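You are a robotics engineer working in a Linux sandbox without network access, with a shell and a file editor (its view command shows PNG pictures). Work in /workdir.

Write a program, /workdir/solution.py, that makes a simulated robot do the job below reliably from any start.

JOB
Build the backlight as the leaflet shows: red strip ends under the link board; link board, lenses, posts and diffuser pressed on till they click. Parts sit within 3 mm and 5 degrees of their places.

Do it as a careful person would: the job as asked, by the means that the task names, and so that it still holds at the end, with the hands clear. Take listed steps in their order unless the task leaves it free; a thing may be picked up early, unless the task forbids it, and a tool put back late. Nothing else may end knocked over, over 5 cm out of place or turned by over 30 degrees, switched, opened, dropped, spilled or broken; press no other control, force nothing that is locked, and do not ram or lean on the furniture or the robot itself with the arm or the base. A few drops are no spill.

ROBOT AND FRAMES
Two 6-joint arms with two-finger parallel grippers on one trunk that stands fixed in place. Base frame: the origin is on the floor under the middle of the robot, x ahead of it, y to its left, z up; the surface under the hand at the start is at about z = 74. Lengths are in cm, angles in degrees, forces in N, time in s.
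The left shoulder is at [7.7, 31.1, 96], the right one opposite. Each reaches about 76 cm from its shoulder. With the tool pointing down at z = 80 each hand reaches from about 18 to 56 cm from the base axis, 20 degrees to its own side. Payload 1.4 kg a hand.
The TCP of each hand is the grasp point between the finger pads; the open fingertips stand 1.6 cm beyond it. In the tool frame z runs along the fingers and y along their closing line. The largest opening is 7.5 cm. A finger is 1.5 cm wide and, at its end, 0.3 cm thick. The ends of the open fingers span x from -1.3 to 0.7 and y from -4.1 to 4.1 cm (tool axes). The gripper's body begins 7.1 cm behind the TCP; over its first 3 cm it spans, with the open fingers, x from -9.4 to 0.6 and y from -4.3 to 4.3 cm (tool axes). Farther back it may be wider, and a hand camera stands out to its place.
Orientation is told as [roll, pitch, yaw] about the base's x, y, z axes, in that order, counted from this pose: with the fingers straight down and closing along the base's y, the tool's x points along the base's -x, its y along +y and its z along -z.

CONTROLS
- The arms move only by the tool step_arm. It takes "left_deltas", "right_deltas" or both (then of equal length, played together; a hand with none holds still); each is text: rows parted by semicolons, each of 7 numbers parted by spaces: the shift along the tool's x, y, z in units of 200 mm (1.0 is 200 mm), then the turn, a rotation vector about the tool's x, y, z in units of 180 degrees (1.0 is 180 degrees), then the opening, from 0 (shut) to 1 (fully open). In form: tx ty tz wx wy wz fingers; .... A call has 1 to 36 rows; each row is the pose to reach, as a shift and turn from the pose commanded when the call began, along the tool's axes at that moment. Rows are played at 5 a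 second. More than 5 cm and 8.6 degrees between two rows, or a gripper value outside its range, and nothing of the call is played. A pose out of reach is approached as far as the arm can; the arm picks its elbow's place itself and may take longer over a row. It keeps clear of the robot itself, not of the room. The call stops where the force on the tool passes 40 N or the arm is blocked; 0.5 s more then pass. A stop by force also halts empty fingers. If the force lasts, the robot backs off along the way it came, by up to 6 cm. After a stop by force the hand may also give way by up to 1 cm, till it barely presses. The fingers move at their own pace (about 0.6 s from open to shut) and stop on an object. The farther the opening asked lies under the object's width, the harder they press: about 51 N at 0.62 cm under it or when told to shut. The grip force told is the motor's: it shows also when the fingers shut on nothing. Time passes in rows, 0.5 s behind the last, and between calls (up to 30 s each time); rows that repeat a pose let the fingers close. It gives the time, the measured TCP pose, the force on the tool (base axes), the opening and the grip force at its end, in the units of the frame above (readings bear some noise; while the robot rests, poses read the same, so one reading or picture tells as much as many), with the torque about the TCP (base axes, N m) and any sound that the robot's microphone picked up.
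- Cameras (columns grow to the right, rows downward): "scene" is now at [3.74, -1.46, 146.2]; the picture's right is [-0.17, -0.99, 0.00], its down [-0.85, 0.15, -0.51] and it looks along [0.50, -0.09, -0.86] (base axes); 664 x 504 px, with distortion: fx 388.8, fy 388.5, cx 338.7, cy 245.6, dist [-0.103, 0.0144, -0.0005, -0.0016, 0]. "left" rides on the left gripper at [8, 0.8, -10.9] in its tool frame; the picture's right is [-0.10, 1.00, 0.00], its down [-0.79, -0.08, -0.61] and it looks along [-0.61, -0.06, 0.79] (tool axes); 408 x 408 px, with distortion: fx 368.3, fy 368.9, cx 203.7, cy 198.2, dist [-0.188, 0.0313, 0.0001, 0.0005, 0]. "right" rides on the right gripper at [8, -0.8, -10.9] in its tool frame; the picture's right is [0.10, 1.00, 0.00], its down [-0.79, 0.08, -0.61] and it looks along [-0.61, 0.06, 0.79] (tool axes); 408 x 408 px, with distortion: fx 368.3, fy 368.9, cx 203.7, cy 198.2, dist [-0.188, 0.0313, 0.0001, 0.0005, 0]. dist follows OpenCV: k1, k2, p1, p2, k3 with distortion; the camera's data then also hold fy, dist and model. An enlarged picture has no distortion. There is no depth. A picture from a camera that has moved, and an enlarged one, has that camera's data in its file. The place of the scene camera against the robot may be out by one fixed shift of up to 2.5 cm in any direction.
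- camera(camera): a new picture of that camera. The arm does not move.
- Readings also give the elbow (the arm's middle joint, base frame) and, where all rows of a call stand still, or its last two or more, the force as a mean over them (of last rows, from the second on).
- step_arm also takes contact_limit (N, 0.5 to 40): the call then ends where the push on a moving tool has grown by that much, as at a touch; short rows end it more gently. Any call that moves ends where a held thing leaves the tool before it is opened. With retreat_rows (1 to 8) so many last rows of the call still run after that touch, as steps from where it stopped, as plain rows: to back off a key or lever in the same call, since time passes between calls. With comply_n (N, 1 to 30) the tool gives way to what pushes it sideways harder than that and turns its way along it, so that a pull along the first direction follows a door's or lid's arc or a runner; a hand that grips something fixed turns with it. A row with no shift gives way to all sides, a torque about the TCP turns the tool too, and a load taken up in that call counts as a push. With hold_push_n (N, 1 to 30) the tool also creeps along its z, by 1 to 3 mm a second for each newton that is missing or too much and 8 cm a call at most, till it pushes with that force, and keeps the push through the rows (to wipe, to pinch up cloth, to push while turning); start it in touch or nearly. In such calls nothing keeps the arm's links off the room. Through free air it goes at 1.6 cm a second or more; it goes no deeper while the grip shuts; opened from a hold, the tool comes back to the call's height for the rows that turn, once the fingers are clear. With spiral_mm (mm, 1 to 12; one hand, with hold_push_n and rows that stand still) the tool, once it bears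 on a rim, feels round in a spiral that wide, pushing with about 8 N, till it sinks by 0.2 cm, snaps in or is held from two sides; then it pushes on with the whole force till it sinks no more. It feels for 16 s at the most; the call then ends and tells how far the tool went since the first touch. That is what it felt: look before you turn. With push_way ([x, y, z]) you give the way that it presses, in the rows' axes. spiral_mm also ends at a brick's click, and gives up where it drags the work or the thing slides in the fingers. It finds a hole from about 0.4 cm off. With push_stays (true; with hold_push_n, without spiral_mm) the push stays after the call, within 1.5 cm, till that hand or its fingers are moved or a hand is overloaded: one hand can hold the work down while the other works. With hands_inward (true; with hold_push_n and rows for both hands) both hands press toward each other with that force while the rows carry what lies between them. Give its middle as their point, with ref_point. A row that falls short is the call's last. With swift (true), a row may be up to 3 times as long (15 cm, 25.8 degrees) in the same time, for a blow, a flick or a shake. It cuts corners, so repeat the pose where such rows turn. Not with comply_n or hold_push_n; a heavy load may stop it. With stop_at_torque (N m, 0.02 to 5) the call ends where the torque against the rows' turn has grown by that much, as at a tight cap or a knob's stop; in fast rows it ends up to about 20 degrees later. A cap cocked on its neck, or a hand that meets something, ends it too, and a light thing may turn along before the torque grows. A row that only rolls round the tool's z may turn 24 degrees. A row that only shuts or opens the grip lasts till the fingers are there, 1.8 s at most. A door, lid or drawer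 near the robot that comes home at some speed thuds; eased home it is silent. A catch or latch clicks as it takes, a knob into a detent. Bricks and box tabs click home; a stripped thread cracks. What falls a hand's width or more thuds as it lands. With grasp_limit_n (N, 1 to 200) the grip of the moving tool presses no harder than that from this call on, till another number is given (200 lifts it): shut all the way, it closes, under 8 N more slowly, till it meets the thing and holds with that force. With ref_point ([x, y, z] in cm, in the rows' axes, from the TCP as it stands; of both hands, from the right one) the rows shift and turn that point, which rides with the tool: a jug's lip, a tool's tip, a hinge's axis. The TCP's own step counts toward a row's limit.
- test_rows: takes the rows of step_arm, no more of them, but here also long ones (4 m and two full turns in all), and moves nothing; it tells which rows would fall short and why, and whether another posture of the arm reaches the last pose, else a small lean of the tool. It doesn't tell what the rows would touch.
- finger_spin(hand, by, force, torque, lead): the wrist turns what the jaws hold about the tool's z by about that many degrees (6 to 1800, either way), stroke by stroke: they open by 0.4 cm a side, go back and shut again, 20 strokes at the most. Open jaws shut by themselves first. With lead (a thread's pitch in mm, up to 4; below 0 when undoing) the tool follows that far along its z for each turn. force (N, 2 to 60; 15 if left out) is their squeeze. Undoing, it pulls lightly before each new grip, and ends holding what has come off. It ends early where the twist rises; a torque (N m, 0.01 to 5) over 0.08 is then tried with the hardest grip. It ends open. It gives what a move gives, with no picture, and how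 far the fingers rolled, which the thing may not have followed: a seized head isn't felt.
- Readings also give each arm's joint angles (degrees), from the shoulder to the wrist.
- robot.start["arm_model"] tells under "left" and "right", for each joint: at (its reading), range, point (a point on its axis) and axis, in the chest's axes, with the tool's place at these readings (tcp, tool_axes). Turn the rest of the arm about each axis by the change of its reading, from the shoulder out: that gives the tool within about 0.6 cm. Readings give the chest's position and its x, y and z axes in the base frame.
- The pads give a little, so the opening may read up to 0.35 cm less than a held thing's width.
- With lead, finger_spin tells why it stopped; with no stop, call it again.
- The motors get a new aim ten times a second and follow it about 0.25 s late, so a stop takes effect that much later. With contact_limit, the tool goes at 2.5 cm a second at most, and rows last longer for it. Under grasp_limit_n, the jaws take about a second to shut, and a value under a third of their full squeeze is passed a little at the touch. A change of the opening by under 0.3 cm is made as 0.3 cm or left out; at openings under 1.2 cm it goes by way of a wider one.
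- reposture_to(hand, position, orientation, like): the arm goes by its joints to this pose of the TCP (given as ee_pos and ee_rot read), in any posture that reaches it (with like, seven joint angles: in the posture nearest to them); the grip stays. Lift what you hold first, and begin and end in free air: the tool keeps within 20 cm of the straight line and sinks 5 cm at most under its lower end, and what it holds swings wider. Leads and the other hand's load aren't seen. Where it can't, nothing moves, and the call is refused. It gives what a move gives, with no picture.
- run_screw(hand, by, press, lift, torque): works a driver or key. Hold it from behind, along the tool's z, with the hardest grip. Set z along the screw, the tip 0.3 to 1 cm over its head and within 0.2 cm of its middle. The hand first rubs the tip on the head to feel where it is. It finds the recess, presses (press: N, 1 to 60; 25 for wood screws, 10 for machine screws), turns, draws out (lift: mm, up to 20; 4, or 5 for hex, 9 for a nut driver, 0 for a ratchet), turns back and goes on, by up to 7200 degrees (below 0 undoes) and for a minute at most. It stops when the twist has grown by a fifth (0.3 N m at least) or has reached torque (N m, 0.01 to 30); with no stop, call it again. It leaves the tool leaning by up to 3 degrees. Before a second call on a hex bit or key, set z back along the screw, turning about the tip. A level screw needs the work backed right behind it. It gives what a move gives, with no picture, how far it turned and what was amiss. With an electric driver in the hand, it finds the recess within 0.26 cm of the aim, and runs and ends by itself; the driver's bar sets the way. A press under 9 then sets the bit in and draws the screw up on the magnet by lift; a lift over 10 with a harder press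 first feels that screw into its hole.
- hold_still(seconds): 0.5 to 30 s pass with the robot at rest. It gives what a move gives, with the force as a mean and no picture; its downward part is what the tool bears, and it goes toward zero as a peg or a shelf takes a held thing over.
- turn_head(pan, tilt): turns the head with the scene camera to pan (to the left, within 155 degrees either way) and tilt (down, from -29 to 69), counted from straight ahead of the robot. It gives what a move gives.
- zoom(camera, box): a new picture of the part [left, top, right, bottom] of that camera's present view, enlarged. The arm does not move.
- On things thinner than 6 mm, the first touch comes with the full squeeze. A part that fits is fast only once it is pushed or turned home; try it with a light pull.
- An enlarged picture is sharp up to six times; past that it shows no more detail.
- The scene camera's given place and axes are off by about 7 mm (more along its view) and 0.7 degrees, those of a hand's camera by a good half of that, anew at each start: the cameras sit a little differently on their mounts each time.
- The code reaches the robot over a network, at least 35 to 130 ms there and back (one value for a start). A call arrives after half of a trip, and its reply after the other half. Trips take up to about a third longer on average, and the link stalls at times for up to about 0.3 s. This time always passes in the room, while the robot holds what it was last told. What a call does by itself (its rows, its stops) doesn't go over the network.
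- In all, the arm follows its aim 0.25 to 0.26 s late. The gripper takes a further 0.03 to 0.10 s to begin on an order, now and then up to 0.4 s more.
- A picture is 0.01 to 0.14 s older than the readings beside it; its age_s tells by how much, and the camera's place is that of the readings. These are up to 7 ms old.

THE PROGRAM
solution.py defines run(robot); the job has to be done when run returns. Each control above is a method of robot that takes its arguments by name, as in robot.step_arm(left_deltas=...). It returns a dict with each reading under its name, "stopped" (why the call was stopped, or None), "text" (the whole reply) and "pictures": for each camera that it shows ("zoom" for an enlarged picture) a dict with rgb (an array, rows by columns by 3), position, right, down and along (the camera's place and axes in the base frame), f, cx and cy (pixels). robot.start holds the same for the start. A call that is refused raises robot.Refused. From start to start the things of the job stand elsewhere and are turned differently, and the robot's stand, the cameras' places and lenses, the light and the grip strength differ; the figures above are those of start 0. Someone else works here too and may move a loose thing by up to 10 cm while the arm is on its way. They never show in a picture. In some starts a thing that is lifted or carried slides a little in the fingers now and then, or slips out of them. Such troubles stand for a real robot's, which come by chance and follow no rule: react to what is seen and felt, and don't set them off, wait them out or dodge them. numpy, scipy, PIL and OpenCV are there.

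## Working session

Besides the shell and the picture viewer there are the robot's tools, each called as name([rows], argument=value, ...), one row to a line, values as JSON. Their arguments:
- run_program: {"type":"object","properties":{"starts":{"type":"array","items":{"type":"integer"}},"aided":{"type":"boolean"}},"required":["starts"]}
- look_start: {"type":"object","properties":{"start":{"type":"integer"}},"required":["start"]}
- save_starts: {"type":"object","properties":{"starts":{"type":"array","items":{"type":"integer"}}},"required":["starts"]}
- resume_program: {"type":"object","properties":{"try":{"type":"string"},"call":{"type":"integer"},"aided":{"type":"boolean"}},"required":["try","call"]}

Start 0 reads:
time_s: 0.0
left_ee_pos: [26.52, 45.69, 100.0]
left_ee_rot: [0.9, 0.1, 0.4]
left_ft_force: [0.2, -0.7, 0.5]
left_moment: [0.0, -0.01, 0.01]
left_width: 7.5
left_gripper_force: 0.0
left_joint angles: [-31.8, 4.6, 0.0, 95.3, 79.7, 90.8, -31.4]
left_elbow: [9.5, 32.19, 122.31]
right_ee_pos: [31.11, -11.72, 99.95]
right_ee_rot: [0.6, 0.0, 0.3]
right_ft_force: [-0.2, 0.7, 0.0]
right_moment: [0.0, 0.03, 0.0]
right_width: 7.5
right_gripper_force: 0.0
right_joint angles: [31.6, 16.6, 0.0, 81.2, 82.0, 89.5, 31.3]
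right_elbow: [14.1, -24.99, 121.29]
chest position: [-0.01, -0.01, 96.0]
chest axes: [[1.0, 0.0, 0.0], [0.0, 1.0, 0.0], [0.0, 0.0, 1.0]]
head pan, tilt: [-9.9, 59.2]
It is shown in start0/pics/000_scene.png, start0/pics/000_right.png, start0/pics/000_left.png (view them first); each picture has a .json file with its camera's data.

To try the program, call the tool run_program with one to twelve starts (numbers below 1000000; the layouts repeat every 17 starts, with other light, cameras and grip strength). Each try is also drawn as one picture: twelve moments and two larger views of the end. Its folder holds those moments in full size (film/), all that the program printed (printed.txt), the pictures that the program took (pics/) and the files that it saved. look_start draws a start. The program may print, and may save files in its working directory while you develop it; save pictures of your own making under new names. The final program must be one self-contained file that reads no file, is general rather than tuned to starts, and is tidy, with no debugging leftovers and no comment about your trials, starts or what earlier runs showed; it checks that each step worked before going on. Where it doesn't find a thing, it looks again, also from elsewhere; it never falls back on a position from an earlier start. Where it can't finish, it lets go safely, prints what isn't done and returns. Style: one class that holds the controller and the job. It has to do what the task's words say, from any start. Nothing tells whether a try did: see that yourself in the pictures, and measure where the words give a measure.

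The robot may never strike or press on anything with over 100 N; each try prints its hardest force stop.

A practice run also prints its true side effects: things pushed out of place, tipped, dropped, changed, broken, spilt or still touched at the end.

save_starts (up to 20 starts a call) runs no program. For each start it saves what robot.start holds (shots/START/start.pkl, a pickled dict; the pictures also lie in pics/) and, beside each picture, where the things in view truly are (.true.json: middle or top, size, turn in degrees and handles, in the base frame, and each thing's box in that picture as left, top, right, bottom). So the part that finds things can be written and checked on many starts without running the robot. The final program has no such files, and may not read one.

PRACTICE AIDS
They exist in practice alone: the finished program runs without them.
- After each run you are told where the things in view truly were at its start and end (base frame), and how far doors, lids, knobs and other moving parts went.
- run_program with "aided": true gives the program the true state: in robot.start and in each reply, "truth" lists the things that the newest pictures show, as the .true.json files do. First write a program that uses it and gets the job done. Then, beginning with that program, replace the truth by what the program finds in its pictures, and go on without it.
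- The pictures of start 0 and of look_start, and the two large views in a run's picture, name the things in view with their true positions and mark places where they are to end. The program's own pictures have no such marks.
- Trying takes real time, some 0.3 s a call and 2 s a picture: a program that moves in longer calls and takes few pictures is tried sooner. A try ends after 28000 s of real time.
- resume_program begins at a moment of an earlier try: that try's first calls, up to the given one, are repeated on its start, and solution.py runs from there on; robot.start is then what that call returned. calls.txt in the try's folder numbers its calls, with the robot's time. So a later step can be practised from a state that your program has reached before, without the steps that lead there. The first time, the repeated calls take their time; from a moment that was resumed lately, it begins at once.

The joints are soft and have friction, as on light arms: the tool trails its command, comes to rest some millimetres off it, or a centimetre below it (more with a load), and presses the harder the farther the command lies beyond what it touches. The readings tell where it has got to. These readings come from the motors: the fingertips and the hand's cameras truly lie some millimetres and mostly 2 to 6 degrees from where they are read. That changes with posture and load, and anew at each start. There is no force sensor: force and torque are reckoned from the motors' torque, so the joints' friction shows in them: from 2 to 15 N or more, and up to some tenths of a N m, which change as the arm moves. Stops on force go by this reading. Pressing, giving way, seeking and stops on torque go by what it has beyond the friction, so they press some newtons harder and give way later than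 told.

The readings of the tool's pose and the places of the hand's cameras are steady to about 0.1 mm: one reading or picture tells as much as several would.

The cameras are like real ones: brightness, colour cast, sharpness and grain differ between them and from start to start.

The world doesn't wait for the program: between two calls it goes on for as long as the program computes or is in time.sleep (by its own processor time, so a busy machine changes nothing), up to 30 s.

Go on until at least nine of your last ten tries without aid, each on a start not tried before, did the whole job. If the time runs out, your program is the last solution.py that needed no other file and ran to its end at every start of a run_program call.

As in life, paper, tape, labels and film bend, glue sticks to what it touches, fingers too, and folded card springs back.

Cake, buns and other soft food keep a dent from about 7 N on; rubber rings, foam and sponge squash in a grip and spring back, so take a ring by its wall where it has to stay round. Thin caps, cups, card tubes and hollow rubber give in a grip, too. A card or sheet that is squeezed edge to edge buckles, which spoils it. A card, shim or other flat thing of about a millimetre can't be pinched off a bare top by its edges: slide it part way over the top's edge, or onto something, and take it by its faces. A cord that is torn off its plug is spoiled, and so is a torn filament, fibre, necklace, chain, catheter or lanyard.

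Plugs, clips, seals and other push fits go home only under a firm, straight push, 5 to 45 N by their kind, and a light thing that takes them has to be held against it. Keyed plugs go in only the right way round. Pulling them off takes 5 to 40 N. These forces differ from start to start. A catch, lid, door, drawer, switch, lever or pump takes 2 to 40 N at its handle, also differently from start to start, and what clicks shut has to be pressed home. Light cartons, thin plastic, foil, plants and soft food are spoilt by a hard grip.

```bash
cd /workdir; ls -laR . | head -50; cat start0/pics/*.json; nproc; free -g; python3 -V
```

```text
.:
total 16
drwxr-xr-x  4 agent agent 4096 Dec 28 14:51 .
drwxr-xr-x 22 root  root  4096 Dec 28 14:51 ..
drwxr-xr-x  2 agent agent 4096 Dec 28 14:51 pics
drwxr-xr-x  3 agent agent 4096 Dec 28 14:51 start0

./pics:
total 8
drwxr-xr-x 2 agent agent 4096 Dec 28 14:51 .
drwxr-xr-x 4 agent agent 4096 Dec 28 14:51 ..

./start0:
total 12
drwxr-xr-x 3 agent agent 4096 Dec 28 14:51 .
drwxr-xr-x 4 agent agent 4096 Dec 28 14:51 ..
drwxr-xr-x 2 agent agent 4096 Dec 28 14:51 pics

./start0/pics:
total 928
drwxr-xr-x 2 agent agent   4096 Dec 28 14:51 .
drwxr-xr-x 3 agent agent   4096 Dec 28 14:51 ..
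-rw-r--r-- 1 agent agent    274 Jan  1  1970 000_left.json
-rw-r--r-- 1 agent agent 203727 Jan  1  1970 000_left.png
-rw-r--r-- 1 agent agent    270 Jan  1  1970 000_right.json
-rw-r--r-- 1 agent agent 237920 Jan  1  1970 000_right.png
-rw-r--r-- 1 agent agent    272 Jan  1  1970 000_scene.json
-rw-r--r-- 1 agent agent 479445 Jan  1  1970 000_scene.png
{"position": [18.59, 46.19, 110.94], "right": [0.0927, 0.9956, 0.0148], "down": [0.7884, -0.0826, 0.6097], "along": [0.6082, -0.0448, -0.7925], "f": 368.3, "cx": 203.7, "cy": 198.2, "fy": 368.9, "dist": [-0.188, 0.0313, 0.0001, 0.0005, 0], "model": "radial", "age_s": 0.088}{"position": [23.16, -12.68, 110.91], "right": [-0.1, 0.995, 0.0106], "down": [0.7872, 0.0727, 0.6124], "along": [0.6086, 0.0696, -0.7905], "f": 368.3, "cx": 203.7, "cy": 198.2, "fy": 368.9, "dist": [-0.188, 0.0313, 0.0001, 0.0005, 0], "model": "radial", "age_s": 0.099}{"position": [3.74, -1.46, 146.2], "right": [-0.1718, -0.9851, 0.0], "down": [-0.846, 0.1476, -0.5123], "along": [0.5047, -0.088, -0.8588], "f": 388.8, "cx": 338.7, "cy": 245.6, "fy": 388.5, "dist": [-0.103, 0.0144, -0.0005, -0.0016, 0], "model": "radial", "age_s": 0.112}2
               total        used        free      shared  buff/cache   available
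Mem:               3           0           3           0           0           3
Swap:              0           0           0
Python 3.13.15
```

View /workdir/start0/pics/000_scene.png

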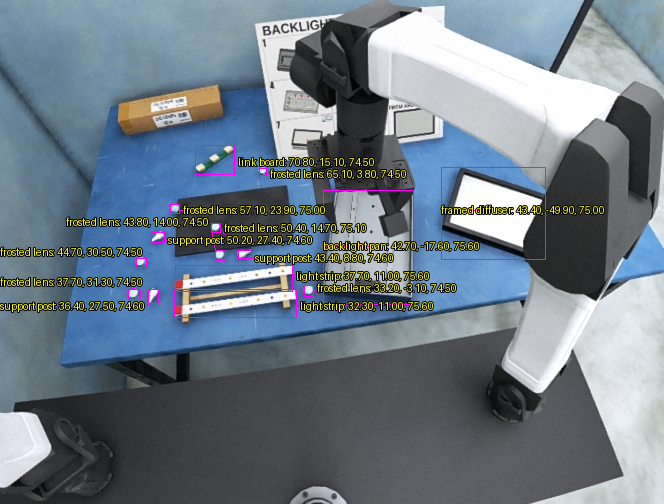

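View /workdir/start0/pics/000_right.png

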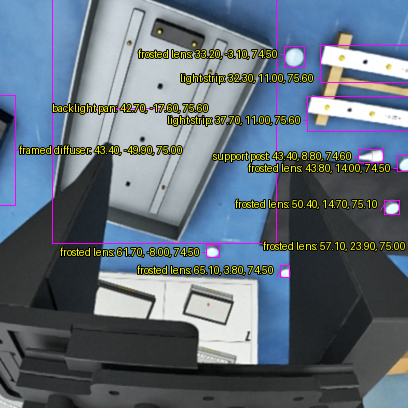

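View /workdir/start0/pics/000_left.png

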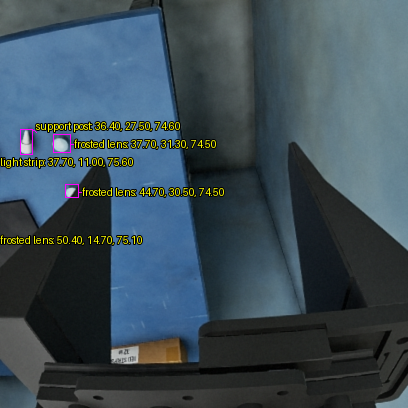

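save_starts(starts=[0,1,2,3,4,5,6,7,8,9,10,11,12,13,14,15,16])

```text
shots/0: start.pkl, pics/000_scene.true.json, pics/000_right.true.json, pics/000_left.true.json
shots/1: start.pkl, pics/000_scene.true.json, pics/000_right.true.json, pics/000_left.true.json
shots/2: start.pkl, pics/000_scene.true.json, pics/000_right.true.json, pics/000_left.true.json
shots/3: start.pkl, pics/000_scene.true.json, pics/000_right.true.json, pics/000_left.true.json
shots/4: start.pkl, pics/000_scene.true.json, pics/000_right.true.json, pics/000_left.true.json
shots/5: start.pkl, pics/000_scene.true.json, pics/000_right.true.json, pics/000_left.true.json
shots/6: start.pkl, pics/000_scene.true.json, pics/000_right.true.json, pics/000_left.true.json
shots/7: start.pkl, pics/000_scene.true.json, pics/000_right.true.json, pics/000_left.true.json
shots/8: start.pkl, pics/000_scene.true.json, pics/000_right.true.json, pics/000_left.true.json
shots/9: start.pkl, pics/000_scene.true.json, pics/000_right.true.json, pics/000_left.true.json
shots/10: start.pkl, pics/000_scene.true.json, pics/000_right.true.json, pics/000_left.true.json
shots/11: start.pkl, pics/000_scene.true.json, pics/000_right.true.json, pics/000_left.true.json
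shots/12: start.pkl, pics/000_scene.true.json, pics/000_right.true.json, pics/000_left.true.json
shots/13: start.pkl, pics/000_scene.true.json, pics/000_right.true.json, pics/000_left.true.json
shots/14: start.pkl, pics/000_scene.true.json, pics/000_right.true.json, pics/000_left.true.json
shots/15: start.pkl, pics/000_scene.true.json, pics/000_right.true.json, pics/000_left.true.json
shots/16: start.pkl, pics/000_scene.true.json, pics/000_right.true.json, pics/000_left.true.json
```

```bash
cd /workdir; ls shots/0 shots/0/pics; cat shots/0/pics/000_scene.true.json; echo; python3 -c "
import pickle
d=pickle.load(open('shots/0/start.pkl','rb'))
for k,v in d.items():
    if k=='pictures':
        for c,p in v.items(): print(c,{a:(b if a!='rgb' else b.shape) for a,b in p.items()})
    else: print(k,repr(v))
"; pip list 2>/dev/null
```

```text
shots/0:
pics
start.pkl

shots/0/pics:
000_left.json
000_left.png
000_left.true.json
000_right.json
000_right.png
000_right.true.json
000_scene.json
000_scene.png
000_scene.true.json
{"time_s": 0.0, "things": [{"name": "backlight pan", "centre": [42.7, -17.6, 75.6], "size": [27.0, 17.0, 3.2], "yaw": -15.0, "tilt": 0, "foot_top_z": [74.0, 77.2], "box": [323, 190, 413, 304]}, {"name": "light strip", "centre": [32.3, 11.0, 75.6], "size": [23.0, 1.8, 0.7], "yaw": -90.0, "tilt": 0, "foot_top_z": [75.2, 75.9], "box": [174, 289, 296, 317]}, {"name": "light strip", "centre": [37.7, 11.0, 75.6], "size": [23.0, 1.8, 0.7], "yaw": -90.0, "tilt": 0, "foot_top_z": [75.2, 75.9], "box": [175, 265, 292, 291]}, {"name": "link board", "centre": [70.8, 15.1, 74.5], "size": [1.6, 10.2, 1.1], "yaw": 36.0, "tilt": 0, "foot_top_z": [74.0, 75.1], "box": [195, 145, 234, 174]}, {"name": "frosted lens", "centre": [57.1, 23.9, 75.0], "size": [1.8, 1.8, 1.1], "yaw":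 65.0, "tilt": 37, "foot_top_z": [73.8, 76.1], "box": [170, 204, 179, 213]}, {"name": "frosted lens", "centre": [37.7, 31.3, 74.5], "size": [1.8, 1.8, 1.1], "yaw": -84.0, "tilt": 0, "foot_top_z": [74.0, 75.1], "box": [128, 289, 140, 299]}, {"name": "frosted lens", "centre": [44.7, 30.5, 74.5], "size": [1.8, 1.8, 1.1], "yaw": -111.0, "tilt": 0, "foot_top_z": [74.0, 75.1], "box": [136, 258, 146, 267]}, {"name": "frosted lens", "centre": [33.2, -3.1, 74.5], "size": [1.8, 1.8, 1.1], "yaw": 101.0, "tilt": 0, "foot_top_z": [74.0, 75.1], "box": [304, 285, 313, 296]}, {"name": "frosted lens", "centre": [50.4, 14.7, 75.1], "size": [1.8, 1.8, 1.1], "yaw": -47.0, "tilt": 0, "foot_top_z": [74.6, 75.7], "box": [211, 223, 220, 232]}, {"name": "frosted lens", "centre": [65.1, 3.8, 74.5], "size": [1.8, 1.8, 1.1], "yaw": -104.0, "tilt": 0, "foot_top_z": [74.0, 75.1], "box": [259, 168, 266, 175]}, {"name": "frosted lens", "centre": [43.8, 14.0, 74.5], "size": [1.8, 1.8, 1.1], "yaw": 173.0, "tilt": 0, "foot_top_z": [74.0, 75.1], "box": [215, 250, 225, 260]}, {"name": "frosted lens", "centre": [61.7, -8.0, 74.5], "size": [1.8, 1.8, 1.1], "yaw": 40.0, "tilt": 0, "foot_top_z": [74.0, 75.1]}, {"name": "support post", "centre": [36.4, 27.5, 74.6], "size": [1.3, 1.3, 2.7], "yaw": -21.0, "tilt": 90, "foot_top_z": [74.0, 75.3], "box": [148, 289, 158, 303]}, {"name": "support post", "centre": [50.2, 27.4, 74.6], "size": [1.3, 1.3, 2.7], "yaw": -57.0, "tilt": 90, "foot_top_z": [74.0, 75.3], "box": [151, 232, 164, 242]}, {"name": "support post", "centre": [43.4, 8.8, 74.6], "size": [1.3, 1.3, 2.7], "yaw": 104.0, "tilt": 90, "foot_top_z": [74.0, 75.3], "box": [238, 250, 251, 258]}, {"name": "framed diffuser", "centre": [43.4, -49.9, 75.0], "size": [27.8, 17.8, 2.0], "yaw": -121.0, "tilt": 0, "foot_top_z":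 [74.0, 76.0], "box": [441, 167, 545, 259]}]}
stopped None
text 'time_s: 0.0\nleft_ee_pos: [26.52, 45.69, 100.0]\nleft_ee_rot: [0.9, 0.1, 0.4]\nleft_ft_force: [0.2, -0.7, 0.5]\nleft_moment: [0.0, -0.01, 0.01]\nleft_width: 7.5\nleft_gripper_force: 0.0\nleft_joint angles: [-31.8, 4.6, 0.0, 95.3, 79.7, 90.8, -31.4]\nleft_elbow: [9.5, 32.19, 122.31]\nright_ee_pos: [31.11, -11.72, 99.95]\nright_ee_rot: [0.6, 0.0, 0.3]\nright_ft_force: [-0.2, 0.7, 0.0]\nright_moment: [0.0, 0.03, 0.0]\nright_width: 7.5\nright_gripper_force: 0.0\nright_joint angles: [31.6, 16.6, 0.0, 81.2, 82.0, 89.5, 31.3]\nright_elbow: [14.1, -24.99, 121.29]\nchest position: [-0.01, -0.01, 96.0]\nchest axes: [[1.0, 0.0, 0.0], [0.0, 1.0, 0.0], [0.0, 0.0, 1.0]]\nhead pan, tilt: [-9.9, 59.2]'
time_s 0.0
left_ee_pos [26.52, 45.69, 100.0]
left_ee_rot [0.9, 0.1, 0.4]
left_ft_force [0.2, -0.7, 0.5]
left_moment [0.0, -0.01, 0.01]
left_width 7.5
left_gripper_force 0.0
left_joint angles [-31.8, 4.6, 0.0, 95.3, 79.7, 90.8, -31.4]
left_elbow [9.5, 32.19, 122.31]
right_ee_pos [31.11, -11.72, 99.95]
right_ee_rot [0.6, 0.0, 0.3]
right_ft_force [-0.2, 0.7, 0.0]
right_moment [0.0, 0.03, 0.0]
right_width 7.5
right_gripper_force 0.0
right_joint angles [31.6, 16.6, 0.0, 81.2, 82.0, 89.5, 31.3]
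right_elbow [14.1, -24.99, 121.29]
chest position [-0.01, -0.01, 96.0]
chest axes [[1.0, 0.0, 0.0], [0.0, 1.0, 0.0], [0.0, 0.0, 1.0]]
head pan, tilt [-9.9, 59.2]
scene {'position': array([  3.74,  -1.46, 146.2 ]), 'right': array([-0.1718, -0.9851,  0.    ]), 'down': array([-0.846 ,  0.1476, -0.5123]), 'along': array([ 0.5047, -0.088 , -0.8588]), 'f': 388.8, 'cx': 338.7, 'cy': 245.6, 'fy': 388.5, 'dist': array([-0.103 ,  0.0144, -0.0005, -0.0016,  0.    ]), 'model': 'radial', 'age_s': 0.112, 'rgb': (504, 664, 3)}
right {'position': array([ 23.16, -12.68, 110.91]), 'right': array([-0.1   ,  0.995 ,  0.0106]), 'down': array([0.7872, 0.0727, 0.6124]), 'along': array([ 0.6086,  0.0696, -0.7905]), 'f': 368.3, 'cx': 203.7, 'cy': 198.2, 'fy': 368.9, 'dist': array([-1.88e-01,  3.13e-02,  1.00e-04,  5.00e-04,  0.00e+00]), 'model': 'radial', 'age_s': 0.099, 'rgb': (408, 408, 3)}
left {'position': array([ 18.59,  46.19, 110.94]), 'right': array([0.0927, 0.9956, 0.0148]), 'down': array([ 0.7884, -0.0826,  0.6097]), 'along': array([ 0.6082, -0.0448, -0.7925]), 'f': 368.3, 'cx': 203.7, 'cy': 198.2, 'fy': 368.9, 'dist': array([-1.88e-01,  3.13e-02,  1.00e-04,  5.00e-04,  0.00e+00]), 'model': 'radial', 'age_s': 0.088, 'rgb': (408, 408, 3)}
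arm_model {'left': {'at': [-31.81, 4.61, 0.0, 95.28, 79.71, 90.76, -31.4], 'range': [[-148.0, 173.0], [-88.0, 118.0], [0.0, 0.0], [2.0, 175.0], [-88.0, 88.0], [2.0, 178.0], [-118.0, 118.0]], 'point': [[6.0, 30.0, -4.09], [7.7, 31.05, 0.0], [7.7, 31.05, 0.0], [9.51, 32.17, 26.31], [30.89, 45.44, 28.02], [34.29, 47.55, 20.65], [30.93, 45.52, 17.09]], 'axis': [[0.0, 0.0, -1.0], [-0.5271, 0.8498, 0.0], [0.0, 0.0, 0.0], [-0.5271, 0.8498, 0.0], [-0.5271, 0.8498, 0.0], [0.8498, 0.5271, 0.007], [0.001, -0.0149, 0.9999]], 'slides': [False, False, False, False, False, False, False], 'tcp': [26.52, 45.68, 3.99], 'tool_axes': [[-1.0, -0.0073, 0.0009], [-0.0073, 0.9999, 0.0149], [-0.001, 0.0149, -0.9999]]}, 'right': {'at': [31.57, 16.55, 0.0, 81.16, 81.98, 89.51, 31.26], 'range': [[-148.0, 173.0], [-88.0, 118.0], [0.0, 0.0], [2.0, 175.0], [-88.0, 88.0], [2.0, 178.0], [-118.0, 118.0]], 'point': [[6.0, -30.0, -4.09], [7.7, -28.95, 0.0], [7.7, -28.95, 0.0], [14.11, -25.01, 25.31], [35.48, -11.88, 27.97], [38.88, -9.8, 20.59], [35.52, -11.83, 17.04]], 'axis': [[0.0, 0.0, 1.0], [-0.5235, 0.852, 0.0], [0.0, 0.0, 0.0], [-0.5235, 0.852, 0.0], [-0.5235, 0.852, 0.0], [-0.852, -0.5235, -0.0054], [0.0001, 0.0102, -0.9999]], 'slides': [False, False, False, False, False, False, False], 'tcp': [31.12, -11.72, 3.94], 'tool_axes': [[-1.0, -0.0053, -0.0002], [-0.0053, 0.9999, 0.0102], [0.0001, 0.0102, -0.9999]]}}
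```

```bash
cd /workdir; python3 -c "
from PIL import Image
import pickle,numpy as np
ims=[pickle.load(open(f'shots/{i}/start.pkl','rb'))['pictures']['scene']['rgb'] for i in range(17)]
for k in range(3):
    s=ims[k*6:k*6+6]
    while len(s)<6: s.append(s[0]*0)
    Image.fromarray(np.vstack([np.hstack(s[:3]),np.hstack(s[3:])])).save(f'/tmp/m{k}.png')
"; python3 -c "
import cv2,scipy,numpy;print(cv2.__version__,scipy.__version__,numpy.__version__)
import importlib
for m in ['matplotlib','sklearn','torch','skimage','numba','mujoco']:
    try: importlib.import_module(m);print(m,'ok')
    except Exception as e: print(m,'no')
"; which gcc g++ cc
```

```text
4.12.0 1.16.1 2.3.5
matplotlib no
sklearn no
torch no
skimage no
numba no
mujoco okwhich: no gcc in (/usr/local/sbin:/usr/local/bin:/usr/sbin:/usr/bin:/sbin:/bin)
which: no g++ in (/usr/local/sbin:/usr/local/bin:/usr/sbin:/usr/bin:/sbin:/bin)
which: no cc in (/usr/local/sbin:/usr/local/bin:/usr/sbin:/usr/bin:/sbin:/bin)
```

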